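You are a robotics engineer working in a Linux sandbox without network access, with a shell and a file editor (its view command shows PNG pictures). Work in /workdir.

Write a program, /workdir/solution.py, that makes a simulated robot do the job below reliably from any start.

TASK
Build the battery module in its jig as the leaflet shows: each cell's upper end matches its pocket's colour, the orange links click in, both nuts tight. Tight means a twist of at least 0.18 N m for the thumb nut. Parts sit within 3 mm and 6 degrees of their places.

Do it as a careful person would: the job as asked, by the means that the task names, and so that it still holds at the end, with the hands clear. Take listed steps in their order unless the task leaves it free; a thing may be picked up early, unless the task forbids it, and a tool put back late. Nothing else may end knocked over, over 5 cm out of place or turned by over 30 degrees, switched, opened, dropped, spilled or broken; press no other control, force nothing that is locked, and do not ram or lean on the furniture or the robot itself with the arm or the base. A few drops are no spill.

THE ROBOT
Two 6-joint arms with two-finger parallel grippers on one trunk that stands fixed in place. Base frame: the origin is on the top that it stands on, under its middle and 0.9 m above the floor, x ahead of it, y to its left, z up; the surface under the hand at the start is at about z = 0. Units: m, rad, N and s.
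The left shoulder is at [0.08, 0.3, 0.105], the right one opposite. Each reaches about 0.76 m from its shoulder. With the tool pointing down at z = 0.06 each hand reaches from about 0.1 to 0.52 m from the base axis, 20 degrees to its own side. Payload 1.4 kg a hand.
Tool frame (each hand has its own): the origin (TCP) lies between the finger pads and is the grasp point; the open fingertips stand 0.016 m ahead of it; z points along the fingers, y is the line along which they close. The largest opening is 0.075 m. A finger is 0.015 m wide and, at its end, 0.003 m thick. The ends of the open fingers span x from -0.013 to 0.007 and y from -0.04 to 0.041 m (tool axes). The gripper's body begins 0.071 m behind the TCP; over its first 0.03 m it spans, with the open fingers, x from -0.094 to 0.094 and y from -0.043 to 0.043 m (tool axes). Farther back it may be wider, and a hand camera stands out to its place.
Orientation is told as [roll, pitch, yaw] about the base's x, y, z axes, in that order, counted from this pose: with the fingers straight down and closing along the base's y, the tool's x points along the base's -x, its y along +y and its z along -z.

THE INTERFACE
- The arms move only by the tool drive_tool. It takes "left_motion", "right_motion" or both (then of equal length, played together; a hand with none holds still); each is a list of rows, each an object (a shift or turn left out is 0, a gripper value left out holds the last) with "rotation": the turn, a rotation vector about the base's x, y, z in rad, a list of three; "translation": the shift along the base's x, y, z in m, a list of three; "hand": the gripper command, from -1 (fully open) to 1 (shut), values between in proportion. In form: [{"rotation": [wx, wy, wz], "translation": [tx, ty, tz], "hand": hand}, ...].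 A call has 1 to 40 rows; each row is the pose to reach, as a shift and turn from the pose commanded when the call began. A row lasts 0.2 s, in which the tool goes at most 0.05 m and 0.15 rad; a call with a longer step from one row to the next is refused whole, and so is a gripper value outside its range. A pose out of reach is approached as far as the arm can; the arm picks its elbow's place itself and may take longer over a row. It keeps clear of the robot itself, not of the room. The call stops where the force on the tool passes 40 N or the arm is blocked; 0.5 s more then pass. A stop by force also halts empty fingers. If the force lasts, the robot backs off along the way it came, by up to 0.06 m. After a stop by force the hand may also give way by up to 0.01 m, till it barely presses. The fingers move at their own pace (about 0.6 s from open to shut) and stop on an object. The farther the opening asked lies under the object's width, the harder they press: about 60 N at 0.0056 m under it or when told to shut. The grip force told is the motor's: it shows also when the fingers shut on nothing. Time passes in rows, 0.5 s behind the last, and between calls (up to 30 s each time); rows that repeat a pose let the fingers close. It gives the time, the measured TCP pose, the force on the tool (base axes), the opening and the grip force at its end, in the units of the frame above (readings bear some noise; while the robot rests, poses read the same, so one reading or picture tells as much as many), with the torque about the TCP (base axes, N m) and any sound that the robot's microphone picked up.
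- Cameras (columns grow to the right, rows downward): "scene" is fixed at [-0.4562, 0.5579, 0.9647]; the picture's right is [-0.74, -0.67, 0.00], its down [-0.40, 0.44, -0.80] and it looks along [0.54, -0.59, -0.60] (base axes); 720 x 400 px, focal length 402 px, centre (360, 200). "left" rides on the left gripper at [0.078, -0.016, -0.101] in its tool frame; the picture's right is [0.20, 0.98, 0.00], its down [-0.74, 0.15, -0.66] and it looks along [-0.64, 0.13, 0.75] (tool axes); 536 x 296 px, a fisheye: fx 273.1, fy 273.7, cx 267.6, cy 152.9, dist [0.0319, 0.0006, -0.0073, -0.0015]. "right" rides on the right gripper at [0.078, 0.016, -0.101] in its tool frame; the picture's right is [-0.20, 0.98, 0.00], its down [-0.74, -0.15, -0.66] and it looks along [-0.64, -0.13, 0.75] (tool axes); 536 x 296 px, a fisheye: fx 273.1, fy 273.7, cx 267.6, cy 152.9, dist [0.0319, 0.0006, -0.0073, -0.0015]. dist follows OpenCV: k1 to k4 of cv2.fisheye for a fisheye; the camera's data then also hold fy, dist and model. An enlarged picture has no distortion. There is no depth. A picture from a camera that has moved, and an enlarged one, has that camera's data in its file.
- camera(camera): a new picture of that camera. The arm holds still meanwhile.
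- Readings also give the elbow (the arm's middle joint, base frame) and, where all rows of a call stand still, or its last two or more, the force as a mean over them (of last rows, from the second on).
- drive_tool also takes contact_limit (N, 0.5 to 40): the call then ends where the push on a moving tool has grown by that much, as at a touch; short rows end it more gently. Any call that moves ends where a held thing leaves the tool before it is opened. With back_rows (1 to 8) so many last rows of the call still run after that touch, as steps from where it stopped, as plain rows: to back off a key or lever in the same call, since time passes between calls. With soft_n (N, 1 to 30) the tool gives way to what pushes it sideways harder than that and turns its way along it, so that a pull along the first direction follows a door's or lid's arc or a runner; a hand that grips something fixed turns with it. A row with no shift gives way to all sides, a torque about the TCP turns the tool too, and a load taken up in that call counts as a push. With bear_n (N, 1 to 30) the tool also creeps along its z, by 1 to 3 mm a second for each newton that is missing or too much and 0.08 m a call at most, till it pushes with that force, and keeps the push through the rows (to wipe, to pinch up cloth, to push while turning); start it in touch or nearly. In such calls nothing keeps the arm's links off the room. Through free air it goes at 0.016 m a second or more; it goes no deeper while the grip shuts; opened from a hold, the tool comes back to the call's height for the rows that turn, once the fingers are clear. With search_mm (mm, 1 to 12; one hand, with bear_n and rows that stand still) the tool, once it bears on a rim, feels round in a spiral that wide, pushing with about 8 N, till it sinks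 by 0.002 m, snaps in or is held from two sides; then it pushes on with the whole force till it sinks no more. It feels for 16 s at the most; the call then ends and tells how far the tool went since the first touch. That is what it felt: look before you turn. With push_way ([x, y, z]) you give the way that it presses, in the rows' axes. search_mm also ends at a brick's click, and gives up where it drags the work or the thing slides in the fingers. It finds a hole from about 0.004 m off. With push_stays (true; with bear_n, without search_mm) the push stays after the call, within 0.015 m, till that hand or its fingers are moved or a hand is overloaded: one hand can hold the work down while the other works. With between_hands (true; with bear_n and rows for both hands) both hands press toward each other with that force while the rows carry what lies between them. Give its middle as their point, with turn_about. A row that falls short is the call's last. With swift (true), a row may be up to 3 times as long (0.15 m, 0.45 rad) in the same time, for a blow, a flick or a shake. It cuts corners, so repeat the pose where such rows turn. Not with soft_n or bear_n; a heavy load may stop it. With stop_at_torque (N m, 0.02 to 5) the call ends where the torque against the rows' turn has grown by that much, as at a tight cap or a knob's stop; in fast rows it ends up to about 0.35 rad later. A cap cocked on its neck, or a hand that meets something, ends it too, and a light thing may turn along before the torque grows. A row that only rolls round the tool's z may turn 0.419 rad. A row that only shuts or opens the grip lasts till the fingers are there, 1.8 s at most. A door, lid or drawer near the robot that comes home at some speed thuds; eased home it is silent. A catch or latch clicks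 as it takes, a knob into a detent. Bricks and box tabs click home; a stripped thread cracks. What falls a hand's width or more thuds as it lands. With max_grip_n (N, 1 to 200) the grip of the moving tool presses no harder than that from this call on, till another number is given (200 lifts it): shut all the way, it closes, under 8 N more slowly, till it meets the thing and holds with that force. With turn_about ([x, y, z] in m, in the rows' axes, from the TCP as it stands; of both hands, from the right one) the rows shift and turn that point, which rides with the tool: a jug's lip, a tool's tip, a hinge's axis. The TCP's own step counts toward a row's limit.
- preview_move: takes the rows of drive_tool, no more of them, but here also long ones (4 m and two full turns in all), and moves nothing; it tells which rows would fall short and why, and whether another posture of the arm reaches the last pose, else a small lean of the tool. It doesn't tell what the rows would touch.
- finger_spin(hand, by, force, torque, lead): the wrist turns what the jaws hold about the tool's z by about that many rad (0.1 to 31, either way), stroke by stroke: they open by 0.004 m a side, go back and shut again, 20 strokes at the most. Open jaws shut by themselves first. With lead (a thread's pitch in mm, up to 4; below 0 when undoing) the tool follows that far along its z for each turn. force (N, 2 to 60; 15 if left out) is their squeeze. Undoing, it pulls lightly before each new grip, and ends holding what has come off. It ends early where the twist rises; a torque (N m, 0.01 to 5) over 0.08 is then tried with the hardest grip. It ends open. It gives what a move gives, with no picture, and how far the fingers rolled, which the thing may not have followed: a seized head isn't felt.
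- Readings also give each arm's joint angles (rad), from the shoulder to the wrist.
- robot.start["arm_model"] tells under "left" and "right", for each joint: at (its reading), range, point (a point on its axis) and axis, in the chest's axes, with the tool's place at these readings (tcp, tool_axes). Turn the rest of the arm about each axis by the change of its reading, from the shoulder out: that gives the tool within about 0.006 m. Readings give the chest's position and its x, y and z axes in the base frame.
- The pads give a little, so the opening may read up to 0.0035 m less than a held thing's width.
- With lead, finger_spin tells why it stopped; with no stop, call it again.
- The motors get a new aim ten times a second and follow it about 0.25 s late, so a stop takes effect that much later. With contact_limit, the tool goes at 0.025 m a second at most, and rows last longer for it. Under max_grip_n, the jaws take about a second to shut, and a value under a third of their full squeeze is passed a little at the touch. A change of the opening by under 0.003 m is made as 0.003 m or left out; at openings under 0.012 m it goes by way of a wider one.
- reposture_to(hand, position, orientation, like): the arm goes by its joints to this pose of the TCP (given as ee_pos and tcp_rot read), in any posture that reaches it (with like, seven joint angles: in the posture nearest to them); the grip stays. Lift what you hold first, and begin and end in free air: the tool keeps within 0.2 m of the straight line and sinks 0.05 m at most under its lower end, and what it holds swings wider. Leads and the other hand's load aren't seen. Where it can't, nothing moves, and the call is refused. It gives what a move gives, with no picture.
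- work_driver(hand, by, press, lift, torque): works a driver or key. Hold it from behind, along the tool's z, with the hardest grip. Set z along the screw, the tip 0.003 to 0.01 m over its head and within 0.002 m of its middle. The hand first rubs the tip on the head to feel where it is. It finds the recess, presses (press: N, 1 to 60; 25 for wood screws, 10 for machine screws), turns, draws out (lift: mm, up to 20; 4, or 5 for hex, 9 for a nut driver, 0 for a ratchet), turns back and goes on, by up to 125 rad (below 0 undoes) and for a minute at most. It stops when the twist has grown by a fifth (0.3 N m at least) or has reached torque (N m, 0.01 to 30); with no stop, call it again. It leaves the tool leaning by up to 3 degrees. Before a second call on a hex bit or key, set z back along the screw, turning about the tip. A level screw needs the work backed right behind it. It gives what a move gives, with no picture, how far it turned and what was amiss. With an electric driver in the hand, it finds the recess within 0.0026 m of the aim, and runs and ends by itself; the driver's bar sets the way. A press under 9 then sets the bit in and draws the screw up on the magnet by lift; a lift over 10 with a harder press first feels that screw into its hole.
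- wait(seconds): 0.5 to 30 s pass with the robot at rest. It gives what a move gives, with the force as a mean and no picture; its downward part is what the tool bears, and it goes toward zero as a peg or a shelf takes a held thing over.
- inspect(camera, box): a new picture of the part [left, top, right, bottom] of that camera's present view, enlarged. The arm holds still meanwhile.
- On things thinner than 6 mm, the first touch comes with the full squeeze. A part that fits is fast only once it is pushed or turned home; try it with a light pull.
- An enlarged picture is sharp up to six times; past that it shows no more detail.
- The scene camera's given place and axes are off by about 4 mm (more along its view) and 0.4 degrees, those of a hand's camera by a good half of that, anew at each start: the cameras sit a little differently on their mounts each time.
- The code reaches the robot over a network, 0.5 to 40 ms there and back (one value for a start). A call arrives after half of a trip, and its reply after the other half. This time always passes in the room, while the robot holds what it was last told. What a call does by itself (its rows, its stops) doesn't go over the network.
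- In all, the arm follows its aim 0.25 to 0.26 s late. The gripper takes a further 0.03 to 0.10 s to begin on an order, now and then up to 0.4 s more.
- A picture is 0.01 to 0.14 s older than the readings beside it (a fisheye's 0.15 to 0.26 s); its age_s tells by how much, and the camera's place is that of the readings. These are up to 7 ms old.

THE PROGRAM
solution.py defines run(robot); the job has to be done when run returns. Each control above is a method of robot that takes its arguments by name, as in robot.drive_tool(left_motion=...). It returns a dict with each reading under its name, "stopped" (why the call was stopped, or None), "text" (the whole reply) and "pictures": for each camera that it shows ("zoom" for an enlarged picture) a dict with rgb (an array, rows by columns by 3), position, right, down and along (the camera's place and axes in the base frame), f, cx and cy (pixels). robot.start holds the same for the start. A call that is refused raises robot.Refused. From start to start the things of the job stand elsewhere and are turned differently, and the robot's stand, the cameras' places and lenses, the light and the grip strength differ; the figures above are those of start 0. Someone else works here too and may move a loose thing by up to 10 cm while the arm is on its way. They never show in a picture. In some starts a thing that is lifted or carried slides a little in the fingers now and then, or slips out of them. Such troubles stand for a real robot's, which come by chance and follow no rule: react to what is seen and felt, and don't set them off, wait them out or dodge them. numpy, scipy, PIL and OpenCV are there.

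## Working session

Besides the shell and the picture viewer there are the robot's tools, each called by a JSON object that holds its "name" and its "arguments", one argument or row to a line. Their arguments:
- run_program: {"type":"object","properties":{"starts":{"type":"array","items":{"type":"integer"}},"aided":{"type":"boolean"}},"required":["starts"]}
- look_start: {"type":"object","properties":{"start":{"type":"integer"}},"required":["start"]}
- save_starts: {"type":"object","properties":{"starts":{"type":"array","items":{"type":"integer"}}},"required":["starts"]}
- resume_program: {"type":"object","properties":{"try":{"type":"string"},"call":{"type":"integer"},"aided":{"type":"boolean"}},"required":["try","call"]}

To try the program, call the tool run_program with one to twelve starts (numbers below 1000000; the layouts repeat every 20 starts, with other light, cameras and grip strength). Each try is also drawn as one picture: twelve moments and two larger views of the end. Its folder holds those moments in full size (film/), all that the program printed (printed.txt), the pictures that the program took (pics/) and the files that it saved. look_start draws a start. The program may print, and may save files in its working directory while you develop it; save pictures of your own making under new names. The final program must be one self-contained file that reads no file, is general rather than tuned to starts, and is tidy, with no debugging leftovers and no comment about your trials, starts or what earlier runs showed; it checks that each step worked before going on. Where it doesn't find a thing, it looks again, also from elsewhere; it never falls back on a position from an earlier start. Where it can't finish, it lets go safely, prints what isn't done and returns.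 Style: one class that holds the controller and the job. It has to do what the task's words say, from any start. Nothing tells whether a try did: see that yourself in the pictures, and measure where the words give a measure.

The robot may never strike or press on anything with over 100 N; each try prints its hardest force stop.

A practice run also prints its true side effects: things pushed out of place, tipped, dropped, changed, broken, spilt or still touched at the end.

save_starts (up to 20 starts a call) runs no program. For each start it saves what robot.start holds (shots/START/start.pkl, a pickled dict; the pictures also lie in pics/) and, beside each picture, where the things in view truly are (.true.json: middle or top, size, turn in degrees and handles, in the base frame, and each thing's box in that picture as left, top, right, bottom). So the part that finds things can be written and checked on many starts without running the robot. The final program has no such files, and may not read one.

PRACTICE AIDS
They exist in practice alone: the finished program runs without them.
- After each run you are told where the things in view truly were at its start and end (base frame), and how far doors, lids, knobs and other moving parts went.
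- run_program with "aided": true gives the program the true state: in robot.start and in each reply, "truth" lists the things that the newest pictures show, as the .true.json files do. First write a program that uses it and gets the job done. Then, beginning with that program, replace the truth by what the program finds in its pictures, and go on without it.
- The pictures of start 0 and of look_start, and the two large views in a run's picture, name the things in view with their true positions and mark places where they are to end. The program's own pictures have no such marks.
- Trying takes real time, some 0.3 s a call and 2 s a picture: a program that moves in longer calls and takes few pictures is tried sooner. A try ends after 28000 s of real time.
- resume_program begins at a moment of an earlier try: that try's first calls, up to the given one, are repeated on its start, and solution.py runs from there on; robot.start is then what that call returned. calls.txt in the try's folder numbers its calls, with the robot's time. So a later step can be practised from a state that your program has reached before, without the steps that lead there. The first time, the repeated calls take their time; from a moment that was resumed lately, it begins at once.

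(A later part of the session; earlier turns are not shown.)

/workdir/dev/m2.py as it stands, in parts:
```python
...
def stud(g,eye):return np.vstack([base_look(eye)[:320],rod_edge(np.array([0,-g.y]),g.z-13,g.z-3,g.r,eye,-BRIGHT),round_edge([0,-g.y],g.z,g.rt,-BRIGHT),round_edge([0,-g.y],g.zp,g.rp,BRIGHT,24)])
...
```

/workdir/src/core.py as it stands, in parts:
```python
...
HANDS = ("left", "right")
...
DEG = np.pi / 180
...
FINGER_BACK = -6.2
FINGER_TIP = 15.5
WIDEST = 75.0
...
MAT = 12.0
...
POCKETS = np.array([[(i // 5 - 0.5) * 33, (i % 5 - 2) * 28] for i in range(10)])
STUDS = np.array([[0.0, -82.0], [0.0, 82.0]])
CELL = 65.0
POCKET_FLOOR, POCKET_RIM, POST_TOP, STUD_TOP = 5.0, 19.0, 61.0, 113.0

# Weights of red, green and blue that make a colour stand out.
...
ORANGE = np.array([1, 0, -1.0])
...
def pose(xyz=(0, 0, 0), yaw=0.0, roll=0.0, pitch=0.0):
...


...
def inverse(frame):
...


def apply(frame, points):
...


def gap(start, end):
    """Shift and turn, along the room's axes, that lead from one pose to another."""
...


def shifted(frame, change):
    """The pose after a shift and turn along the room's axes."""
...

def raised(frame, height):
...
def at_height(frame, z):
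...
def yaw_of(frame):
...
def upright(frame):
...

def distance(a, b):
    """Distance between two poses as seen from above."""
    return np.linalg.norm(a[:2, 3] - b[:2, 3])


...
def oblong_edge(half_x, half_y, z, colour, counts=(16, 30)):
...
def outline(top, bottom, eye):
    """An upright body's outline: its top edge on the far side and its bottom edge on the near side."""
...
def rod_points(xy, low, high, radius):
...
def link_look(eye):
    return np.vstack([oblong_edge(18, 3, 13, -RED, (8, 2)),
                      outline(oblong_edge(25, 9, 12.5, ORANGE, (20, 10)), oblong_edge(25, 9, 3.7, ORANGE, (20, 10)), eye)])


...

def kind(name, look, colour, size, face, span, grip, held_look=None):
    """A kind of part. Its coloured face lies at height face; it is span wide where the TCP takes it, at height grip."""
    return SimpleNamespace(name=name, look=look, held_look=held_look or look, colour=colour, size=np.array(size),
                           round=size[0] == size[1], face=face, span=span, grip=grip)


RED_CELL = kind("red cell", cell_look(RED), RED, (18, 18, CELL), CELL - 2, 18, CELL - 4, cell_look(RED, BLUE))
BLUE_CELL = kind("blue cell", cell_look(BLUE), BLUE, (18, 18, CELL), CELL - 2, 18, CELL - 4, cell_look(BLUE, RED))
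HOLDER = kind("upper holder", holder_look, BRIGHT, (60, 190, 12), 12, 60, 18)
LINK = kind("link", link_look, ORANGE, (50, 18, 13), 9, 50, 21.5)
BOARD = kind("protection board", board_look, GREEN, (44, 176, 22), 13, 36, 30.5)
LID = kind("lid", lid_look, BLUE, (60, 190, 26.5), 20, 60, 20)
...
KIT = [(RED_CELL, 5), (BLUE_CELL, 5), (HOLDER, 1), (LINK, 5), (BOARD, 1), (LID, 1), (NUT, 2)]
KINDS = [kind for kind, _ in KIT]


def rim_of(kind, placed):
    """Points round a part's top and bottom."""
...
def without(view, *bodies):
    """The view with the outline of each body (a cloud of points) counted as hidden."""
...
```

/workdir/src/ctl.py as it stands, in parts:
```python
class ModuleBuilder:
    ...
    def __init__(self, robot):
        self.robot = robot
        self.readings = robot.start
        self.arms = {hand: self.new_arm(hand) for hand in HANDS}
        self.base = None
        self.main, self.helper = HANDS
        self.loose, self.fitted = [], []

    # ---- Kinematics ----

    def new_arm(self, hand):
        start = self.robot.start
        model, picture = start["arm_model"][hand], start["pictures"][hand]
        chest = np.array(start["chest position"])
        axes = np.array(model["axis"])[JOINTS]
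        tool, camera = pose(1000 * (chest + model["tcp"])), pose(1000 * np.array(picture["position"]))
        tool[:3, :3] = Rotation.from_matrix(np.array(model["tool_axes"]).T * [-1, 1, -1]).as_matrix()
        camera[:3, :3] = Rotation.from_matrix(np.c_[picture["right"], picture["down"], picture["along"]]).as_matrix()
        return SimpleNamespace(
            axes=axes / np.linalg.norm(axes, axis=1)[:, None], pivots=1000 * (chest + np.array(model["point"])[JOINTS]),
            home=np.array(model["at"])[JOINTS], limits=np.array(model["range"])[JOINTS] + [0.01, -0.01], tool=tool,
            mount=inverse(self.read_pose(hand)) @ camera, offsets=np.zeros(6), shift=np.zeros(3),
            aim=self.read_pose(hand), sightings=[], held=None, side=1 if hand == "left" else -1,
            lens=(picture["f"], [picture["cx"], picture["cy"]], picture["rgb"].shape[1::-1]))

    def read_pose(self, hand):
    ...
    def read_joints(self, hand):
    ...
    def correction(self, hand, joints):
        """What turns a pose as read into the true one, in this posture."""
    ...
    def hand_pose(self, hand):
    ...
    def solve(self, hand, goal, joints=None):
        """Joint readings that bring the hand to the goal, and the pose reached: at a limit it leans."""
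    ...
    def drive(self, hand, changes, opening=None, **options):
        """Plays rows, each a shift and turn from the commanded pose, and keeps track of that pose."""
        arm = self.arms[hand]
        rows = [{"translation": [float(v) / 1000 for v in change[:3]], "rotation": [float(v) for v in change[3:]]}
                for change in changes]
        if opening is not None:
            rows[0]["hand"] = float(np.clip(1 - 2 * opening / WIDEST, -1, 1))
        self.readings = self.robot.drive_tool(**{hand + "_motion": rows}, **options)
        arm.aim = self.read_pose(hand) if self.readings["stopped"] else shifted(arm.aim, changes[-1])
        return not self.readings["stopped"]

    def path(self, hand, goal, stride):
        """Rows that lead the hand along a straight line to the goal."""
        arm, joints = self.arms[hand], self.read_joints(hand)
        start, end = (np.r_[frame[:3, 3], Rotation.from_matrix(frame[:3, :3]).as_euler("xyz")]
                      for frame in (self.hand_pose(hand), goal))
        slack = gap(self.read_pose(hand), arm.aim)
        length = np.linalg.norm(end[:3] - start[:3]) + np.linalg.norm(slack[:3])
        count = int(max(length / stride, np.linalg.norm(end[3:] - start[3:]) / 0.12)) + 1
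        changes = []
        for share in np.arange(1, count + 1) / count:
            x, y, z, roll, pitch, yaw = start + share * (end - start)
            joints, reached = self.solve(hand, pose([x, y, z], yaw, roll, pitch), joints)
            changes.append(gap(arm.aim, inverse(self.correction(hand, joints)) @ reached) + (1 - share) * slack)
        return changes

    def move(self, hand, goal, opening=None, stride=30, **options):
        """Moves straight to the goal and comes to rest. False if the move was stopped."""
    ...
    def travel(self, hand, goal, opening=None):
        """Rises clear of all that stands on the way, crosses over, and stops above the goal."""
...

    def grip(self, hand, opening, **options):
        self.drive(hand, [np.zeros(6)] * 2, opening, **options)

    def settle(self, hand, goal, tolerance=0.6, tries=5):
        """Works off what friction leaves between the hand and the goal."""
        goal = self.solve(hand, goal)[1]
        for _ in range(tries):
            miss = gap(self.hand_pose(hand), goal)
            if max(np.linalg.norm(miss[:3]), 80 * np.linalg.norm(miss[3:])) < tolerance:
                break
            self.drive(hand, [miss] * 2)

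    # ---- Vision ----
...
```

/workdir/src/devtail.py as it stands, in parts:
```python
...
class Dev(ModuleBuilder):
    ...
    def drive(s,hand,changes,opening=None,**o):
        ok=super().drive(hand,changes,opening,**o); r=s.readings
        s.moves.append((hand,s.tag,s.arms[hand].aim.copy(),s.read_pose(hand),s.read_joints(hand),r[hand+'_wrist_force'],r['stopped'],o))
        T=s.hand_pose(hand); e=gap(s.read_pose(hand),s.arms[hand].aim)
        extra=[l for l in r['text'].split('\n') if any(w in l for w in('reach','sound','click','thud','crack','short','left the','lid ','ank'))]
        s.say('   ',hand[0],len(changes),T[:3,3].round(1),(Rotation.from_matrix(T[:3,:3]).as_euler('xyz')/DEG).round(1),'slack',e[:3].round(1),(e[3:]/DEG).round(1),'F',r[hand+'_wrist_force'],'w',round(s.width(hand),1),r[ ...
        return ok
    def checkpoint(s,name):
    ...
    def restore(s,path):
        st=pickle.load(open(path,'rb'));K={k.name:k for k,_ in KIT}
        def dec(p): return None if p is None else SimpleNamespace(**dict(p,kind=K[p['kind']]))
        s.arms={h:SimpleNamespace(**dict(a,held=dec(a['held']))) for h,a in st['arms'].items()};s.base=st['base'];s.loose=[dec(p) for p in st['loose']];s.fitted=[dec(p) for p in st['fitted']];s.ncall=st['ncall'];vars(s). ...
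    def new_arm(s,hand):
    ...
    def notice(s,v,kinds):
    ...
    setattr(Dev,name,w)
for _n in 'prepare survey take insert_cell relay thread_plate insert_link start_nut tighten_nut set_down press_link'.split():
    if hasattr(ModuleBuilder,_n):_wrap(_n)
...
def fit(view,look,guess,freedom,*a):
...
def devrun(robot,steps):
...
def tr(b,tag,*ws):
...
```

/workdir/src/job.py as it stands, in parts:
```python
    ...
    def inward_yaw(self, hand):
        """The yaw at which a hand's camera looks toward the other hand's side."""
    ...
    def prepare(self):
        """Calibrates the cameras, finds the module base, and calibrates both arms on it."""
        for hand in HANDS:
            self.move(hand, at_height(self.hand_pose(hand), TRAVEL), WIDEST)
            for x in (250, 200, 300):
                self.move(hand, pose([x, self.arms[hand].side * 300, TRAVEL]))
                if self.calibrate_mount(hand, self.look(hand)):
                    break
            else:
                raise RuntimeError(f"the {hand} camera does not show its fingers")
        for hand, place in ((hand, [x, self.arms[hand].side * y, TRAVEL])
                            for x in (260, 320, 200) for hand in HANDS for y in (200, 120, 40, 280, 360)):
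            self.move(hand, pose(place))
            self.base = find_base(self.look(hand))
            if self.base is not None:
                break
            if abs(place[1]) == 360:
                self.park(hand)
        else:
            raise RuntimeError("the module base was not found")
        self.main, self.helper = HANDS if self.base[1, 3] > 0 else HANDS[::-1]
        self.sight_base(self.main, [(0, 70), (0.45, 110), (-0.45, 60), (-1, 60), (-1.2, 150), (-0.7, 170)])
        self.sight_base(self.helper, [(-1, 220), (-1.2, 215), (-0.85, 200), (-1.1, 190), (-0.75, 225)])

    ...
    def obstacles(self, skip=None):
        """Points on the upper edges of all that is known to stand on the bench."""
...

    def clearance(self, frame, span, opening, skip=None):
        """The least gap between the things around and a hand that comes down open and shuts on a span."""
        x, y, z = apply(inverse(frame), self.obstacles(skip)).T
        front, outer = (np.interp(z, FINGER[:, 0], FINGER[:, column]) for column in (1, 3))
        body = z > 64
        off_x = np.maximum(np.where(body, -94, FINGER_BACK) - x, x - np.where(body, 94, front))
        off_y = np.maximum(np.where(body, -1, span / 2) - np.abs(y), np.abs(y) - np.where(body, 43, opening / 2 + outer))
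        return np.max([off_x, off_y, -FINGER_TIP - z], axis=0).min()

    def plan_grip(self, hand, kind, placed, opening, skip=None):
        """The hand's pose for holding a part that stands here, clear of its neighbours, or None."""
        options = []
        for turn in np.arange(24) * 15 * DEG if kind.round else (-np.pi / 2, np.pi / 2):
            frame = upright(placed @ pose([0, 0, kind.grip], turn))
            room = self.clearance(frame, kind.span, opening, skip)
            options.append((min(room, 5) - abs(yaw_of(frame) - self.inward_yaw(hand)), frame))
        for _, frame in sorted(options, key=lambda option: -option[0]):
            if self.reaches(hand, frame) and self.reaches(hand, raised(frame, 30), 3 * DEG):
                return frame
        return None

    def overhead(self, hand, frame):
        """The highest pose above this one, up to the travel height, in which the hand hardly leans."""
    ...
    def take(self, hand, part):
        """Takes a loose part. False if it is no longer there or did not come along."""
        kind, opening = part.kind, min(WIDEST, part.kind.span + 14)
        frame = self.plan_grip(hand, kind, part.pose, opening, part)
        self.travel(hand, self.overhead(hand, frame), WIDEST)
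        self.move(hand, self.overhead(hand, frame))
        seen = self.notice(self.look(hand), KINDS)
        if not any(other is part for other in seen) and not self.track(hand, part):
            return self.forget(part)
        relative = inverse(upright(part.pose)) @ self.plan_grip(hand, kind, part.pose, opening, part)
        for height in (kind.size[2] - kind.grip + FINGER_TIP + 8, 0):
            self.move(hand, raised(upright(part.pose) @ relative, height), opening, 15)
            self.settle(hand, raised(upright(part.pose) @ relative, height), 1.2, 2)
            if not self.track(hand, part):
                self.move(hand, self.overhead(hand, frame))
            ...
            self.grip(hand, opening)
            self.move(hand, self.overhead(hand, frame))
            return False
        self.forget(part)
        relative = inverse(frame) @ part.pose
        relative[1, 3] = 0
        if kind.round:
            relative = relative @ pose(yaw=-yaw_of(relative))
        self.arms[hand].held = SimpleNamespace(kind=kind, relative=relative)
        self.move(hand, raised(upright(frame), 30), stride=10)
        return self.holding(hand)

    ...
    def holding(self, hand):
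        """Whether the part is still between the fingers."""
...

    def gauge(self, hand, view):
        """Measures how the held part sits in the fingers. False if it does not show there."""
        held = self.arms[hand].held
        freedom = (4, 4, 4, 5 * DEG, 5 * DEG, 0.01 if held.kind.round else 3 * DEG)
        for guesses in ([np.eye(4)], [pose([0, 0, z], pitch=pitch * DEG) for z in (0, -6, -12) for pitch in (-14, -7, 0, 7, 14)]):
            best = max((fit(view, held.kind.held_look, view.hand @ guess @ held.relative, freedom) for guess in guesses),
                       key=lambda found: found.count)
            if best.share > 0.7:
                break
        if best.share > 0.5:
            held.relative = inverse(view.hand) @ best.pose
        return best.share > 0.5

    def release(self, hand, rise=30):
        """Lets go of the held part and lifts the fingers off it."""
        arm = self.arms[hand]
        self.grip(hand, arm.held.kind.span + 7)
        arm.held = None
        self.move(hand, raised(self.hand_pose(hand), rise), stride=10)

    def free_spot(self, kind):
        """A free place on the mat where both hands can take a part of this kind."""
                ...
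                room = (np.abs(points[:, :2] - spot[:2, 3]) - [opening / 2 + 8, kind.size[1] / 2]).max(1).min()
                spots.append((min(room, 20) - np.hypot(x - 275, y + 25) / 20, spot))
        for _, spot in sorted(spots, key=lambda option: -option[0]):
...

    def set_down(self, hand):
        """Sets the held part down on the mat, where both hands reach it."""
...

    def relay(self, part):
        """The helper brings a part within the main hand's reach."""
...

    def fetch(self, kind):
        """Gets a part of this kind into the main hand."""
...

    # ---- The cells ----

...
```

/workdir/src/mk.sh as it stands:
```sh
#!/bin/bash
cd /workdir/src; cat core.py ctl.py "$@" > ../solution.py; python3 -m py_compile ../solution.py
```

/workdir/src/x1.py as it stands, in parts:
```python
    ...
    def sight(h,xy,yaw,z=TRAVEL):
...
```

View /tmp/m.png

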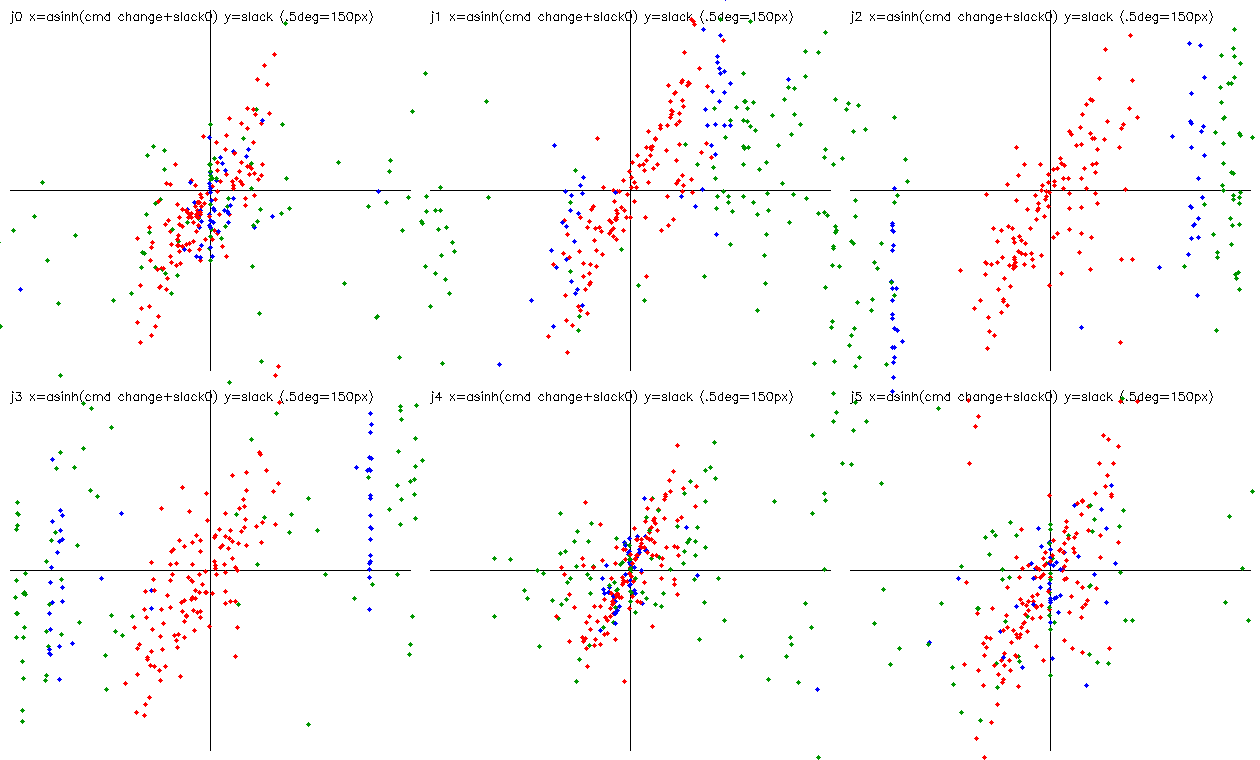

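```bash
cd /workdir/src; python3 - <<'EOF'
s=open('core.py').read()
s=s.replace("""POCKET_FLOOR, POCKET_RIM, POST_TOP, STUD_TOP = 5.0, 19.0, 61.0, 113.0
""","""POCKET_FLOOR, POCKET_RIM, POST_TOP, STUD_TOP = 5.0, 19.0, 62.0, 113.0
LINK_SEAT, HOLDER_TOP, LID_TOP = 72.0, 74.0, 100.5

# Offsets (x, y, yaw) that are tried in turn where a part does not go in at once.
SEARCH = [(0, 0, 0)] * 2 + [(x * reach, y * reach, yaw * reach * DEG) for reach in (1, 1.8) for x, y, yaw in (
    (0, 1, 0), (0, -1, 0), (1, 0, 0), (-1, 0, 0), (0, 0, 0.5), (0, 0, -0.5), (0.7, 0.7, 0), (-0.7, -0.7, 0),
    (0.7, -0.7, 0), (-0.7, 0.7, 0))]
""")
s=s.replace("outline(oblong_edge(25, 9, 12.5, ORANGE, (20, 10)), oblong_edge(25, 9, 3.7, ORANGE, (20, 10)), eye)])",
 "outline(*(oblong_edge(25.9, 9.3, z, ORANGE, (20, 10)) for z in (11.8, 3.9)), eye)])")
s=s.replace('(50, 18, 13), 9, 50, 21.5)','(52, 19, 13), 9, 52, 20.5)')
open('core.py','w').write(s)

s=open('ctl.py').read()
s=s.replace('''        arm.aim = self.read_pose(hand) if self.readings["stopped"] else shifted(arm.aim, changes[-1])
        return not self.readings["stopped"]
''','''        arm.aim = self.read_pose(hand) if self.readings["stopped"] else shifted(arm.aim, changes[-1])
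        self.snaps += "snap" in self.readings["text"]
        return not self.readings["stopped"]

    def bear(self, hand, force, rows, **options):
        """Pushes along the fingers with this force."""
        arm = self.arms[hand]
        self.drive(hand, [np.zeros(6)] * rows, bear_n=force, **options)
        arm.aim, arm.adrift = at_height(arm.aim, self.read_pose(hand)[2, 3]), True

    def anchor(self, hand):
        """In free air, makes the commanded pose known again after calls that moved it by themselves."""
        arm = self.arms[hand]
        if arm.adrift:
            arm.aim, arm.adrift = self.read_pose(hand), False
            self.readings = self.robot.reposture_to(hand=hand, position=self.readings[hand + "_ee_pos"],
                                                    orientation=self.readings[hand + "_tcp_rot"],
                                                    like=self.readings[hand + "_joint angles"])
''')
s=s.replace("aim=self.read_pose(hand), sightings=[]","aim=self.read_pose(hand), adrift=False, sightings=[]")
s=s.replace("        self.loose, self.fitted = [], []\n","        self.loose, self.fitted = [], []\n        self.snaps = 0\n")
s=s.replace('''        """Works off what friction leaves between the hand and the goal."""
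        goal = self.solve(hand, goal)[1]
        for _ in range(tries):
            miss = gap(self.hand_pose(hand), goal)
            if max(np.linalg.norm(miss[:3]), 80 * np.linalg.norm(miss[3:])) < tolerance:
                break
            self.drive(hand, [miss] * 2)
''','''        """Works off what friction leaves between the hand and the goal. False if something is in the way."""
        goal = self.solve(hand, goal)[1]
        for attempt in range(tries + 1):
            miss = gap(self.hand_pose(hand), goal)
            size = max(np.linalg.norm(miss[:3] * [1, 1, 0.6]), 80 * np.linalg.norm(miss[3:]))
            if size < tolerance or size > 10 or attempt == tries:
                return size < 3.5
            self.drive(hand, [miss] * 2)
''')
open('ctl.py','w').write(s)

s=open('job.py').read()
s=s.replace('''        off_x = np.maximum(np.where(body, -94, FINGER_BACK) - x, x - np.where(body, 94, front))
        off_y = np.maximum(np.where(body, -1, span / 2) - np.abs(y), np.abs(y) - np.where(body, 43, opening / 2 + outer))
''','''        off_x = np.maximum(np.where(body, -110, FINGER_BACK) - x, x - np.where(body, 94, front))
        off_y = np.maximum(np.where(body, -99, span / 2) - np.abs(y), np.abs(y) - np.maximum(43 * body, opening / 2 + outer))
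''')
s=s.replace("def clearance(self, frame, span, opening, skip=None):","def clearance(self, points, frame, span, opening):").replace("apply(inverse(frame), self.obstacles(skip)).T","apply(inverse(frame), points).T").replace("between the things around and a hand","between these points and a hand")
s=s.replace("        options = []\n","        points, options = self.obstacles(skip), []\n").replace("self.clearance(frame, kind.span, opening, skip)","self.clearance(points, frame, kind.span, opening)")
s=s.replace('''                spots.append((min(room, 20) - np.hypot(x - 275, y + 25) / 20, spot))''','''                for hand in HANDS:
                    frame = spot @ pose([0, 0, kind.grip], self.inward_yaw(hand))
                    room = min(room, self.clearance(points, frame, kind.span, opening))
                spots.append((min(room, 15) - np.hypot(x - 300, y + 25) / 20, spot))''')
i=s.index("    def set_down(self"); j=s.index("    def relay(self")
s=s[:i]+'''    def carrying(self, hand, placed):
        """The hand's pose that brings the held part to this place."""
        held = self.arms[hand].held
        return upright(placed) @ pose(yaw=held.turn) @ inverse(held.relative)

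    def held_pose(self, hand):
        return self.hand_pose(hand) @ self.arms[hand].held.relative

    def set_down(self, hand):
        """Sets the held part down on the mat, where both hands reach it."""
        held = self.arms[hand].held
        held.turn = self.inward_yaw(hand) * held.kind.round
        for _ in range(5):
            spot = self.free_spot(held.kind)
            self.travel(hand, self.overhead(hand, self.carrying(hand, spot)))
            if not self.holding(hand):
                return
            self.notice(without(self.look(hand), rim_of(held.kind, self.held_pose(hand))), KINDS)
            if distance(spot, self.free_spot(held.kind)) < 1:
                self.move(hand, self.carrying(hand, raised(spot, 15)))
                self.move(hand, self.carrying(hand, raised(spot, -4)), stride=5)
                if not self.holding(hand):
                    return
                if self.held_pose(hand)[2, 3] < MAT + 4:
                    self.loose.append(SimpleNamespace(kind=held.kind, pose=at_height(upright(self.held_pose(hand)), MAT)))
                    return self.release(hand)
        raise RuntimeError(f"the {held.kind.name} cannot be set down")

'''+s[j:]
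s=s.replace("SimpleNamespace(kind=kind, relative=relative)","SimpleNamespace(kind=kind, relative=relative, turn=0)")
s=s.replace('''        self.move(hand, raised(self.hand_pose(hand), rise), stride=10)
''','''        self.move(hand, raised(self.hand_pose(hand), rise), stride=10)
        self.anchor(hand)
''')
i=s.index("    def gauge(self"); j=s.index("    def release(self")
s=s[:i]+'''    def gauge(self, hand, view):
        """Measures how the held part sits in the fingers. False if it does not show there."""
        held = self.arms[hand].held
        freedom = (2, 2, 1.5, 3 * DEG, 3 * DEG, 0.01 if held.kind.round else 2 * DEG)
        best = fit(view, held.kind.held_look, view.hand @ held.relative, freedom)
        if best.share < 0.7:
            other = max((fit(view, held.kind.held_look, view.hand @ pose([0, 0, z], pitch=pitch * DEG) @ held.relative, freedom)
                         for z in (0, -6, -12) for pitch in (-14, -7, 0, 7, 14)), key=lambda found: found.count)
            best = other if other.count > 1.25 * best.count else best
        if best.share > 0.45:
            held.relative = inverse(view.hand) @ best.pose
        return best.share > 0.45

'''+s[j:]
i=s.index("    # ---- The cells ----")
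s=s[:i]+'''    # ---- Building ----

    def refine_base(self, view):
        """Sharpens the module's pose from what shows of the base, or of the topmost plate on it."""
        look, level, above = base_look, 0, self.fitted
        for i, part in enumerate(self.fitted):
            if part.kind in PLATES:
                look, level, above = part.kind.look, part.seat[2, 3], self.fitted[i + 1:]
        bodies = [apply(self.base, rod_points(xy, max(POST_TOP, self.stack_height() if level else 0), STUD_TOP, 3)) for xy in STUDS]
        for part in above:
            points = rim_of(part.kind, part.seat)
            bodies.append(apply(self.base, np.maximum(points, [-np.inf, -np.inf, POCKET_RIM])))
        held = self.arms[self.main].held
        bodies += [rim_of(held.kind, view.hand @ held.relative)] if held else []
        found = fit(without(view, *bodies), look, raised(self.base, level), (3, 3, 1.5, 0.3 * DEG, 0.3 * DEG, 1 * DEG), (8, 5, 3, 2))
        if found.count > 25 and found.share > 0.5:
            self.base = raised(found.pose, -level)
        return found.count > 25 and found.share > 0.5

    def stack_height(self):
        return max(part.seat[2, 3] + part.kind.face for part in self.fitted if part.kind in PLATES)

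    def seat_held(self, seat):
        """Lets go of the held part, which now counts as built in."""
        part = SimpleNamespace(kind=self.arms[self.main].held.kind, seat=seat, pose=self.base @ seat)
        self.release(self.main)
        self.fitted.append(part)
        return True

    def align(self, seat, height, tolerance):
        """Brings the held part over its seat, by sight. False if it was lost."""
        hand = self.main
        for attempt in range(4):
            self.move(hand, self.carrying(hand, raised(self.base @ seat, height)), stride=15)
            self.settle(hand, self.carrying(hand, raised(self.base @ seat, height)), tolerance, 3)
            if not self.holding(hand):
                return False
            view = self.look(hand)
            if not self.gauge(hand, view):
                raise RuntimeError(f"the held {self.arms[hand].held.kind.name} does not show in the picture")
            if self.arms[hand].held.kind not in PLATES:
                self.refine_base(view)
            if np.linalg.norm(gap(view.hand, self.carrying(hand, raised(self.base @ seat, height)))[:3]) < 3:
                break
        self.settle(hand, self.carrying(hand, raised(self.base @ seat, height)), tolerance)
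        return True

    def insert_cell(self, seat):
        """Puts the held cell into a pocket. False if it was lost on the way."""
        hand = self.main
        held = self.arms[hand].held
        held.turn = yaw_of(self.plan_grip(hand, held.kind, self.base @ seat, held.kind.span + 7)) - yaw_of(self.base)
        self.travel(hand, self.carrying(hand, raised(self.base @ seat, CELL + 12)))
        if not self.align(seat, CELL + 12, 1.5):
            return False
        for offset in SEARCH[:8]:
            if not self.align(seat @ pose(offset[:2]), 19, 0.9):
                return False
            self.move(hand, self.carrying(hand, raised(self.base @ seat @ pose(offset[:2]), -1.5)), stride=5)
            if self.holding(hand) and (self.held_pose(hand) - self.base @ seat)[2, 3] < 4:
                return self.seat_held(seat)
        raise RuntimeError("a cell does not go into its pocket")

    def insert_link(self, seat):
        """Puts the held link on its two cells and presses till it clicks. False if it was lost on the way."""
        hand = self.main
        self.travel(hand, self.carrying(hand, raised(self.base @ seat, 30)))
        for offset in SEARCH[:8]:
            aimed = seat @ pose(offset[:2], offset[2])
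            if not self.align(aimed, 6, 0.7):
                return False
            snaps = self.snaps
            self.move(hand, self.carrying(hand, raised(self.base @ aimed, -2)), stride=3)
            for force in (12, 22, 30):
                if self.snaps == snaps:
                    self.bear(hand, force, 6)
            self.bear(hand, 2, 6)
            if self.snaps > snaps:
                return self.seat_held(seat)
        raise RuntimeError("a link does not click in")

    def study_module(self):
        """With the hand still empty, sights the module from where a plate will hide it."""
        hand = self.main
        stand = upright(self.base) @ pose([0, 0, STUD_TOP + 24], self.inward_yaw(hand))
        self.travel(hand, stand, WIDEST)
        self.move(hand, stand)
        self.settle(hand, stand, 1.5, 2)
        if not self.refine_base(self.look(hand)):
            raise RuntimeError("the module does not show as it should")

    def stud_depth(self):
        """How far the higher end of the held plate has come down over its stud."""
        ends = apply(inverse(upright(self.base)) @ self.held_pose(self.main), np.c_[STUDS, [0, 0]])
        return STUD_TOP - ends[:, 2].max()

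    def thread_plate(self, seat):
        """Lowers the held plate over both studs to its seat. False if it was lost on the way."""
        hand = self.main
        tips = pose([0, 0, STUD_TOP])
        self.travel(hand, self.carrying(hand, raised(self.base @ tips, 12)))
        if not self.align(tips, 12, 2):
            return False
        for offset in SEARCH:
            aimed = tips @ pose(offset[:2], offset[2])
            if not self.align(aimed, 3, 0.6):
                return False
            self.move(hand, self.carrying(hand, raised(self.base @ aimed, -7)), stride=2)
            if not self.holding(hand) or not self.gauge(hand, self.look(hand)):
                return False
            if self.stud_depth() > 3:
                self.move(hand, self.carrying(hand, raised(self.base @ seat, 12)), stride=6)
                self.move(hand, self.carrying(hand, raised(self.base @ seat, -4)), stride=3)
                if self.holding(hand) and self.gauge(hand, self.look(hand)) and self.stud_depth() > STUD_TOP - seat[2, 3] - 3:
                    return self.seat_held(seat)
        raise RuntimeError(f"the {self.arms[hand].held.kind.name} does not go over the studs")

    def build_in(self, kind, seat, insert):
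        for _ in range(4):
            if kind in PLATES:
                self.study_module()
            self.fetch(kind)
            if insert(seat):
                return
        raise RuntimeError(f"the {kind.name} slips out of the fingers")

    def fit_cells(self):
        for index in (0, 2, 4, 6, 8, 1, 3, 5, 7, 9):
            self.build_in((RED_CELL, BLUE_CELL)[index % 2], pose([*POCKETS[index], POCKET_FLOOR]), self.insert_cell)
'''
open('job.py','w').write(s)
s=open('core.py').read()
s=s.replace("KINDS = [kind for kind, _ in KIT]\n","KINDS = [kind for kind, _ in KIT]\nPLATES = [HOLDER, BOARD, LID]\n")
s=s.replace('''def kind(name, look, colour, size, face, span, grip, held_look=None):
    """A kind of part. Its coloured face lies at height face; it is span wide where the TCP takes it, at height grip."""
    return SimpleNamespace(name=name, look=look, held_look=held_look or look, colour=colour, size=np.array(size),
                           round=size[0] == size[1], face=face, span=span, grip=grip)''','''def kind(name, look, colour, size, face, span, grip, held_look=None):
    """A kind of part. Its coloured face lies at height face; it is span wide where the TCP takes it, at height grip."""
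    return SimpleNamespace(name=name, look=look, held_look=held_look or look, colour=colour, size=np.array(size),
                           round=size[0] == size[1], face=face, span=span, grip=grip)''')
open('core.py','w').write(s)
s=open('devtail.py').read()
s=s.replace("'sound',","'heard',").replace("'lid ',","")
s=s.replace("s.arms={h:SimpleNamespace(**dict(a,held=dec(a['held'])))","s.arms={h:SimpleNamespace(**{'adrift':False,**a,'held':dec(a['held'])})")
s=s.replace("set_down press_link","set_down press_link study_module")
open('devtail.py','w').write(s)
EOF
cat > x3.py <<'EOF'
RESUME='011_start2/ck_link1.pkl'
def run(robot):
    def steps(b):
        for p in b.fitted: p.seat=inverse(b.base)@p.pose
        b.fitted[-1].seat=pose([0,0,POST_TOP])
        b.fitted.append(SimpleNamespace(kind=LINK,seat=pose([0,0,LINK_SEAT]),pose=raised(b.base,LINK_SEAT)))
        for y in(-56,-28,28,56):
            b.build_in(LINK,pose([0,y,LINK_SEAT]),b.insert_link);b.checkpoint(f'link{y}')
        b.build_in(BOARD,pose([0,0,HOLDER_TOP]),b.thread_plate);b.checkpoint('board')
        b.build_in(LID,pose([0,0,HOLDER_TOP]),b.thread_plate);b.checkpoint('lid')
        b.study_module();tr(b,'end','o','link')
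    devrun(robot,steps)
EOF
./mk.sh job.py devtail.py x3.py; python3 -c "
from types import SimpleNamespace as S; import numpy as np
a=S(name='a',s=np.ones(3));b=S(name='b',s=np.ones(3));print(a in [b,a])"
```

```text
True
```

{"name": "resume_program", "arguments": {
  "try": "011_start2",
  "call": 438,
  "aided": true
}}

```text
start 2: the program ran to its end; ended at 566 s after 24 calls; force stops 1, the hardest at 40 N; side effects: none; picture: runs/012_start2/film.png
truly, at the start (base frame, m): module cell middle [0.284, 0.401, 0.045], turned -90.0 degrees; module cell middle [0.284, 0.329, 0.045], turned -90.0 degrees; module cell middle [0.284, 0.365, 0.045], turned -90.0 degrees; module cell middle [0.284, 0.293, 0.045], turned -90.0 degrees; module cell middle [0.284, 0.257, 0.045], turned -90.0 degrees; module cell middle [0.328, 0.401, 0.045], turned -90.0 degrees; module cell middle [0.328, 0.329, 0.045], turned -90.0 degrees; module cell middle [0.328, 0.365, 0.045], turned -90.0 degrees; module cell middle [0.328, 0.293, 0.045], turned -90.0 degrees; module cell middle [0.328, 0.257, 0.045], turned -90.0 degrees; upper cell holder middle [0.356, 0.127, 0.018], turned -90.0 degrees; protection board middle [0.386, 0.329, 0.023], turned -90.0 degrees; module lid middle [0.382, -0.214, 0.026], turned -90.0 degrees; cell link middle [0.286, -0.132, 0.019], turned -90.0 degrees; cell link middle [0.286, -0.17, 0.019], turned -90.0 degrees; cell link middle [0.286, -0.208, 0.019], turned -90.0 degrees
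truly, at the end (base frame, m): module cell middle [0.272, 0.156, 0.05], turned -74.0 degrees; module cell middle [0.272, 0.072, 0.05], turned -119.0 degrees; module cell middle [0.272, 0.1, 0.05], turned -46.0 degrees; module cell middle [0.24, 0.156, 0.05], turned -92.0 degrees; module cell middle [0.239, 0.072, 0.05], turned -90.0 degrees; module cell middle [0.273, 0.184, 0.05], turned -88.0 degrees; module cell middle [0.24, 0.184, 0.05], turned -91.0 degrees; module cell middle [0.273, 0.128, 0.05], turned -90.0 degrees; module cell middle [0.239, 0.128, 0.05], turned -87.0 degrees; module cell middle [0.239, 0.099, 0.05], turned 1.0 degrees; upper cell holder middle [0.256, 0.128, 0.08], turned -90.0 degrees; protection board middle [0.386, 0.329, 0.023], turned -90.0 degrees; module lid middle [0.382, -0.214, 0.026], turned -90.0 degrees; cell link middle [0.255, 0.128, 0.091], turned -90.0 degrees; cell link middle [0.337, -0.052, 0.019], turned -90.0 degrees; cell link middle [0.286, -0.208, 0.019], turned -90.0 degrees
         ~~~~~~~~~~^^^^^^^^^^^^^^^^^^^^^^^^^^^^^^^^^^^^^^^^^^^^^^^^^^^^^^
  File "solution.py", line 1059, in drive
    ok=super().drive(hand,changes,opening,**o); r=s.readings
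  File "solution.py", line 514, in drive
    self.readings = self.robot.drive_tool(**{hand + "_motion": rows}, **options)
                    ~~~~~~~~~~~~~~~~~~~~~^^^^^^^^^^^^^^^^^^^^^^^^^^^^^^^^^^^^^^^
  File "solution.py", line 1045, in call
    r=fn(**k); s.ncall+=1
           ~~~~~~~~~~~~^^
Refused: row 13 steps farther than a row can; nothing moved

cpu 1 pics 4
```

```bash
cd /workdir; cat > dev/lg.sh <<'EOF'
#!/bin/bash
# lg.sh RUN [sed-range]  : compact log
sed -n "${2:-1,\$}p" /workdir/runs/$1*/dev.txt | grep -v "fit gauge [0-9]* 0\.[0-4]" | sed -E 's/slack \[[^]]*\] \[[^]]*\] //; s/ +/ /g; s/\[ /[/g; s/ \]/]/g' | cut -c1-${3:-200}
EOF
chmod +x dev/lg.sh; cut -c1-220 runs/012_start2/dev.txt | head -40
```

```text
[438 t532 p0] >> relay link
[439 t534 p0]     l 4 [241.  131.7 163.6] [  1.4   0.3 -90.5] slack [-0.6 -0.1  4.4] [ 0.2 -0.3 -0. ] F [-1.2, 0.2, -0.2] w 61.0 0.1   
[440 t536 p0]     l 9 [249.8 297.8 163. ] [ -0.2  -0.2 -45.2] slack [0.2 2.4 5. ] [ 0.3 -0.1  0.2] F [0.3, -0.3, 0.6] w 61.0 0.1   
[440 t536 p0] >> take right link
[441 t538 p0]     r 9 [ 271.7 -170.7  167.6] [ 0.1 -0.3 89.9] slack [-0.1  0.1  0.3] [-0.3 -0.1  0.1] F [-0.7, -0.2, -1.2] w 75.0 0.2   
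[442 t540 p0]     r 3 [ 271.7 -170.7  167.6] [ 0.1 -0.3 89.9] slack [-0.1  0.1  0.3] [-0.3 -0.1  0.1] F [-1.3, -1.5, -1.0] w 75.0 0.0   
[443 t540 p1] noticed lin(272,-170,-0) lin(272,-246,1) lin(272,-208,-0) lid(368,-214,-1) thu(210,-136,-0) thu(210,-184,-0)
[444 t542 p1]     r 10 [ 273.4 -168.4   51.4] [-0.3 -0.4 90.4] slack [-1.3 -1.9 -3.3] [-0.4  0.3 -0.3] F [-0.3, -0.1, 1.2] w 66.2 0.0   
[445 t543 p1]     r 2 [ 271.2 -170.8   46.6] [ 0.3 -0.  90.3] slack [-0.4 -1.5 -1.6] [-0.5  0.  -0.5] F [-0.5, 0.2, 0.3] w 66.2 0.1   
[446 t544 p1]     r 2 [ 272.1 -170.5   47.4] [ 0.1  0.1 89.9] slack [-0.4 -1.3 -0.8] [-0.3 -0.1 -0.2] F [-1.0, -0.5, -0.2] w 66.2 0.1   
[447 t544 p2]   fit track 64 0.8 d [ 0.2  1.4 -1. ] [-0.   0.  -0.4]
[448 t546 p2]     r 4 [ 273.8 -168.6   34.3] [-0.3 -0.1 90. ] slack [-1.6 -0.3 -3.1] [-0.1  0.4 -0.2] F [0.2, -0.4, 0.8] w 66.2 0.0   
[449 t547 p2]     r 2 [ 272.5 -168.6   31.2] [ 0.1 -0.  89.9] slack [-1.7 -0.7 -3.1] [-0.2  0.2 -0.4] F [1.5, 1.1, -0.2] w 66.2 0.0   
[450 t547 p3]   fit track 67 0.84 d [-0.3  0.6 -0. ] [-0.  -0.   0.1]
[451 t548 p3]     r 2 [ 271.8 -169.4   30.6] [ 0.3  0.1 89.8] slack [-1.   0.1 -2.4] [-0.1  0.  -0.3] F [1.2, -0.6, 0.2] w 51.3 26.5 {'max_grip_n': 30}  
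[452 t550 p3]     r 6 [ 272.8 -169.4   59.6] [ 0.4  0.1 89.8] slack [-1.1  0.   1. ] [ 0.1 -0.4 -0. ] F [0.0, -0.1, -0.4] w 51.3 26.5   
[452 t550 p3] << take True
[452 t550 p3] >> set_down right
[453 t552 p3]     r 6 [ 274.6 -169.1  169.6] [ 0.1 -0.1 89.9] slack [-1.8 -0.3 -1.7] [-0.3  0.4 -0.1] F [-1.3, -0.4, -0.6] w 51.2 26.0   
[454 t554 p3]     r 7 [322.1 -49.6 168.9] [-2.6 -3.  90.4] slack [-2.1 -1.5 -1.2] [-0.6  0.2 -0.3] F [-0.8, -1.8, -0.2] w 51.2 26.0   
[455 t554 p4] noticed 
[456 t556 p4]     r 7 [321.8 -48.9  50.6] [ 0.  -0.3 90.1] slack [-1.8 -2.2 -3.8] [-0.4  0.3 -0.1] F [1.6, 0.2, 1.3] w 51.2 26.8   
[457 t558 p4]     r 8 [322.5 -50.3  31.3] [ 0.1 -0.3 90. ] slack [-2.5 -0.7 -3.5] [-0.4  0.3 -0.1] F [-0.6, -0.1, 0.3] w 51.2 26.7   
[458 t559 p4]     r 2 [324.1 -50.3  31.9] [-0.4 -0.4 89.7] slack [-4.1 -0.7 -4.1] [-0.4  0.8  0.3] F [-0.5, -0.1, 1.0] w 59.2 0.1   
[459 t561 p4]     r 6 [325.2 -50.8  59.8] [-0.1 -0.2 89.9] slack [-1.1  0.5  2.1] [ 0.2 -0.3 -0.2] F [0.7, 0.5, -0.4] w 59.2 0.1   
[459 t561 p4] << set_down 
[460 t563 p4]     r 6 [326.1 -49.6 164.4] [-2.5 -2.6 90.1] slack [-1.1 -1.2  3.4] [-0.  -0.2 -0.1] F [1.6, 0.4, -0.3] w 59.2 0.2   
[461 t566 p4]     r 11 [ 251.7 -299.7  169.9] [-0.4 -0.3 45.4] slack [-1.8 -0.3 -1.9] [ 0.1  0.5 -0.4] F [0.8, 0.6, 0.9] w 59.2 0.1   
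[461 t566 p4] << relay 
[461 t566 p4] >> take left link
[461 t566 p4] Traceback (most recent call last):
  File "solution.py", line 1100, in devrun
    try:steps(b)
        ~~~~~^^^
  File "solution.py", line 1114, in steps
    b.build_in(LINK,pose([0,y,LINK_SEAT]),b.insert_link);b.checkpoint(f'link{y}')
    ~~~~~~~~~~^^^^^^^^^^^^^^^^^^^^^^^^^^^^^^^^^^^^^^^^^^
  File "solution.py", line 1025, in build_in
    self.fetch(kind)
    ~~~~~~~~~~^^^^^^
```

View /workdir/runs/012_start2/film.png

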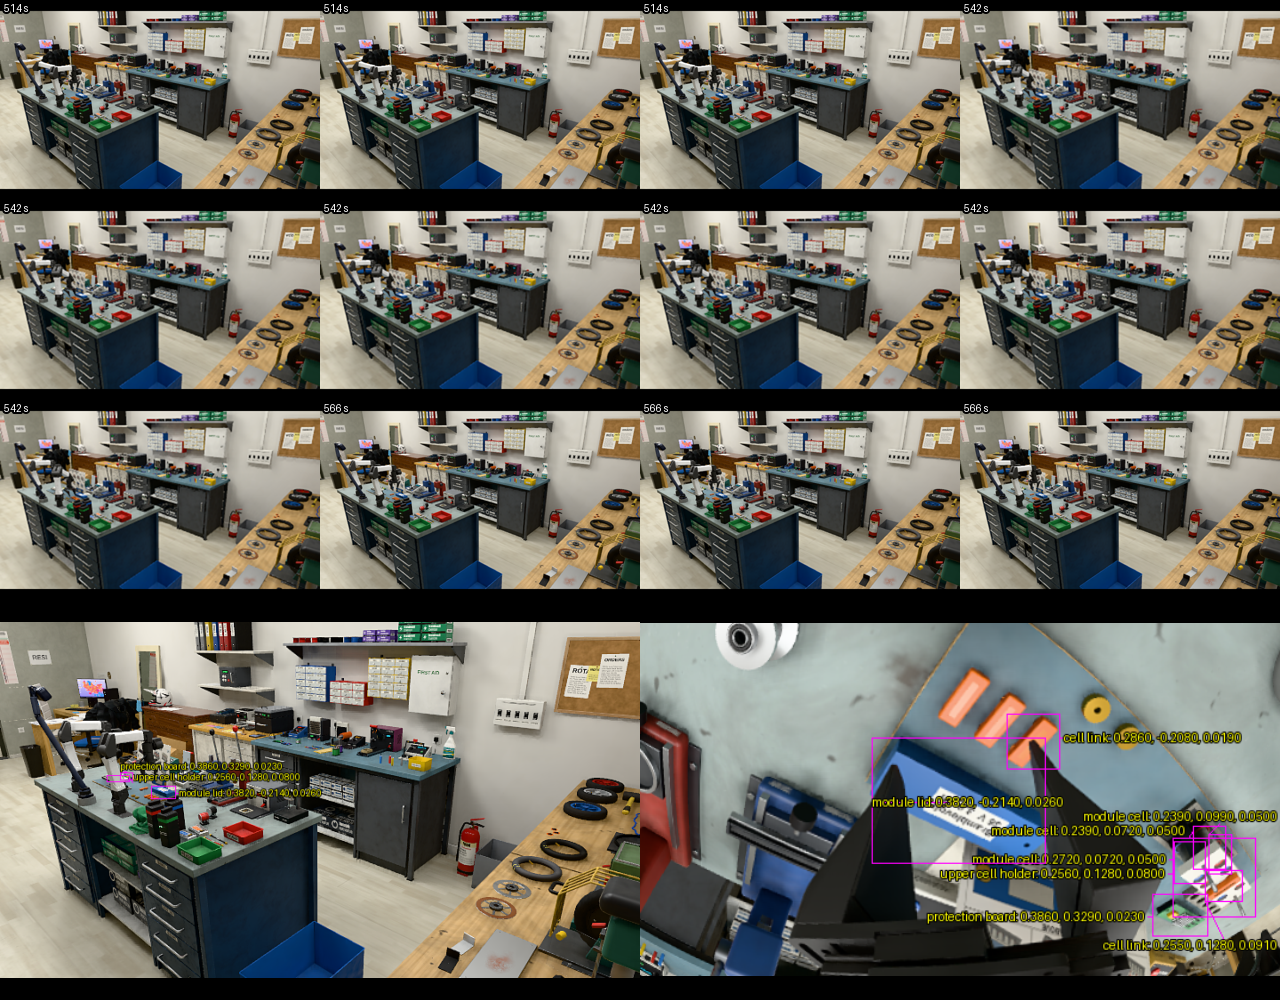

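```bash
cd /workdir/src; python3 - <<'EOF'
s=open('core.py').read()
s=s.replace('''def distance(a, b):''','''def between(start, end, stride):
    """Poses along the straight way from start to end, both included."""
    a, b = (np.r_[frame[:3, 3], Rotation.from_matrix(frame[:3, :3]).as_euler("xyz")] for frame in (start, end))
    count = int(max(np.linalg.norm(b[:3] - a[:3]) / stride, np.linalg.norm(b[3:] - a[3:]) / 0.12)) + 2
    return [pose([x, y, z], yaw, roll, pitch) for x, y, z, roll, pitch, yaw in np.linspace(a, b, count)]


def distance(a, b):''')
open('core.py','w').write(s)
s=open('ctl.py').read()
i=s.index("    def bear(self"); j=s.index("    def grip(self")
s=s[:i]+'''    def bear(self, hand, force, rows, **options):
        """Pushes along the fingers with this force."""
        arm = self.arms[hand]
        self.drive(hand, [np.zeros(6)] * rows, bear_n=force, **options)
        arm.aim = at_height(arm.aim, self.read_pose(hand)[2, 3])

    def follow(self, hand, frames, opening=None):
        """Leads the hand through these poses and comes to rest. False if it was stopped."""
        arm, joints = self.arms[hand], self.read_joints(hand)
        slack, aims = gap(self.read_pose(hand), arm.aim), [arm.aim]
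        for i, frame in enumerate(frames, 1):
            joints, reached = self.solve(hand, frame, joints)
            aim = shifted(inverse(self.correction(hand, joints)) @ reached, (1 - i / len(frames)) * slack)
            step, last = gap(aims[-1], aim), aims[-1]
            count = int(max(np.linalg.norm(step[:3]) / 45, np.linalg.norm(step[3:]) / 0.14)) + 1
            aims += [shifted(last, step * (k + 1) / count) for k in range(count)]
        aims = aims[1:] + aims[-1:] * 2
        return all(self.drive(hand, [gap(arm.aim, aim) for aim in aims[first:first + 20 * 2]], opening)
                   for first in range(0, len(aims), 40))

    def move(self, hand, goal, opening=None, stride=30):
        return self.follow(hand, between(self.hand_pose(hand), goal, stride)[1:], opening)

    def travel(self, hand, goal, opening=None):
        """Rises, crosses over clear of all that stands on the way, and stops at or above the goal."""
        arm, points = self.arms[hand], self.obstacles()
        hang, radius = FINGER_TIP, 55
        if arm.held:
            corners = rim_of(arm.held.kind, arm.held.relative)
            hang, radius = max(hang, -corners[:, 2].min()), max(radius, np.linalg.norm(corners[:, :2], axis=1).max() + 15)
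        frames, heights = between(self.hand_pose(hand), goal, 25), []
        for frame in frames:
            away = np.linalg.norm(points[:, :2] - frame[:2, 3], axis=1)
            tops = (points[:, 2] - np.clip(away - radius, 0, 60))[away < radius + 90]
            heights.append(max(frame[2, 3], tops.max(initial=MAT + 20) + hang + 15))
        heights = np.minimum(np.maximum.accumulate(heights), np.maximum.accumulate(heights[::-1])[::-1])
        heights[:-1] = np.maximum(heights[:-1], heights[1:])
        if heights[0] > frames[0][2, 3] + 4 and not self.move(hand, at_height(frames[0], heights[0])):
            raise RuntimeError(f"the {hand} hand cannot rise")
        if not self.follow(hand, [at_height(frame, z) for frame, z in zip(frames, heights)][1:], opening):
            self.holding(hand)
        # Pushes and stops shift the commanded pose unseen; in free air the hand shows where it is.
        arm.aim = shifted(arm.aim, 0.4 * gap(arm.aim, self.read_pose(hand)))

'''.replace("20 * 2","40")+s[j:]
s=s.replace(" adrift=False,","")
open('ctl.py','w').write(s)
s=open('job.py').read()
s=s.replace("        self.anchor(hand)\n","")
s=s.replace("self.travel(hand, self.overhead(hand, self.carrying(hand, spot)))","self.travel(hand, self.carrying(hand, raised(spot, 45)))")
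s=s.replace("""        self.travel(hand, self.overhead(hand, frame), WIDEST)
        self.move(hand, self.overhead(hand, frame))
""","""        self.travel(hand, self.overhead(hand, frame), WIDEST)
""")
open('job.py','w').write(s)
EOF
./mk.sh job.py devtail.py x3.py
```

```text
(no output)
```

{"name": "resume_program", "arguments": {
  "try": "011_start2",
  "call": 438,
  "aided": true
}}

```text
start 2: the program ran to its end; ended at 780 s after 145 calls; force stops 0; side effects: module link is still touched; picture: runs/013_start2/film.png
truly, at the start (base frame, m): module cell middle [0.284, 0.401, 0.045], turned -90.0 degrees; module cell middle [0.284, 0.329, 0.045], turned -90.0 degrees; module cell middle [0.284, 0.365, 0.045], turned -90.0 degrees; module cell middle [0.284, 0.293, 0.045], turned -90.0 degrees; module cell middle [0.284, 0.257, 0.045], turned -90.0 degrees; module cell middle [0.328, 0.401, 0.045], turned -90.0 degrees; module cell middle [0.328, 0.329, 0.045], turned -90.0 degrees; module cell middle [0.328, 0.365, 0.045], turned -90.0 degrees; module cell middle [0.328, 0.293, 0.045], turned -90.0 degrees; module cell middle [0.328, 0.257, 0.045], turned -90.0 degrees; upper cell holder middle [0.356, 0.127, 0.018], turned -90.0 degrees; protection board middle [0.386, 0.329, 0.023], turned -90.0 degrees; module lid middle [0.382, -0.214, 0.026], turned -90.0 degrees; cell link middle [0.286, -0.132, 0.019], turned -90.0 degrees; cell link middle [0.286, -0.17, 0.019], turned -90.0 degrees; cell link middle [0.286, -0.208, 0.019], turned -90.0 degrees
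truly, at the end (base frame, m): module cell middle [0.272, 0.156, 0.05], turned -73.0 degrees; module cell middle [0.272, 0.072, 0.05], turned -118.0 degrees; module cell middle [0.272, 0.1, 0.05], turned -46.0 degrees; module cell middle [0.24, 0.156, 0.05], turned -92.0 degrees; module cell middle [0.239, 0.072, 0.05], turned -90.0 degrees; module cell middle [0.272, 0.184, 0.05], turned -88.0 degrees; module cell middle [0.24, 0.184, 0.05], turned -91.0 degrees; module cell middle [0.239, 0.099, 0.05], turned 0.0 degrees; upper cell holder middle [0.256, 0.128, 0.08], turned -90.0 degrees; protection board middle [0.386, 0.329, 0.023], turned -90.0 degrees; module lid middle [0.382, -0.214, 0.026], turned -90.0 degrees; cell link middle [0.256, 0.128, 0.091], turned -90.0 degrees; cell link middle [0.313, -0.045, 0.019], turned -92.0 degrees; cell link middle [0.286, -0.208, 0.019], turned -90.0 degrees; cell link middle [0.286, -0.246, 0.019], turned -90.0 degrees; cell link middle [0.286, -0.284, 0.019], turned -90.0 degrees
Traceback (most recent call last):
  File "solution.py", line 1098, in devrun
    try:steps(b)
        ~~~~~^^^
  File "solution.py", line 1112, in steps
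    b.build_in(LINK,pose([0,y,LINK_SEAT]),b.insert_link);b.checkpoint(f'link{y}')
    ~~~~~~~~~~^^^^^^^^^^^^^^^^^^^^^^^^^^^^^^^^^^^^^^^^^^
  File "solution.py", line 1024, in build_in
    if insert(seat):
       ~~~~~~^^^^^^
  File "solution.py", line 1082, in w
    r=getattr(ModuleBuilder,name)(s,*a,**k);s.say('<<',name,r if isinstance(r,(bool,np.bool_)) else '');s.tag=old;return r
  File "solution.py", line 981, in insert_link
    raise RuntimeError("a link does not click in")
RuntimeError: a link does not click in

cpu 4 pics 39
```

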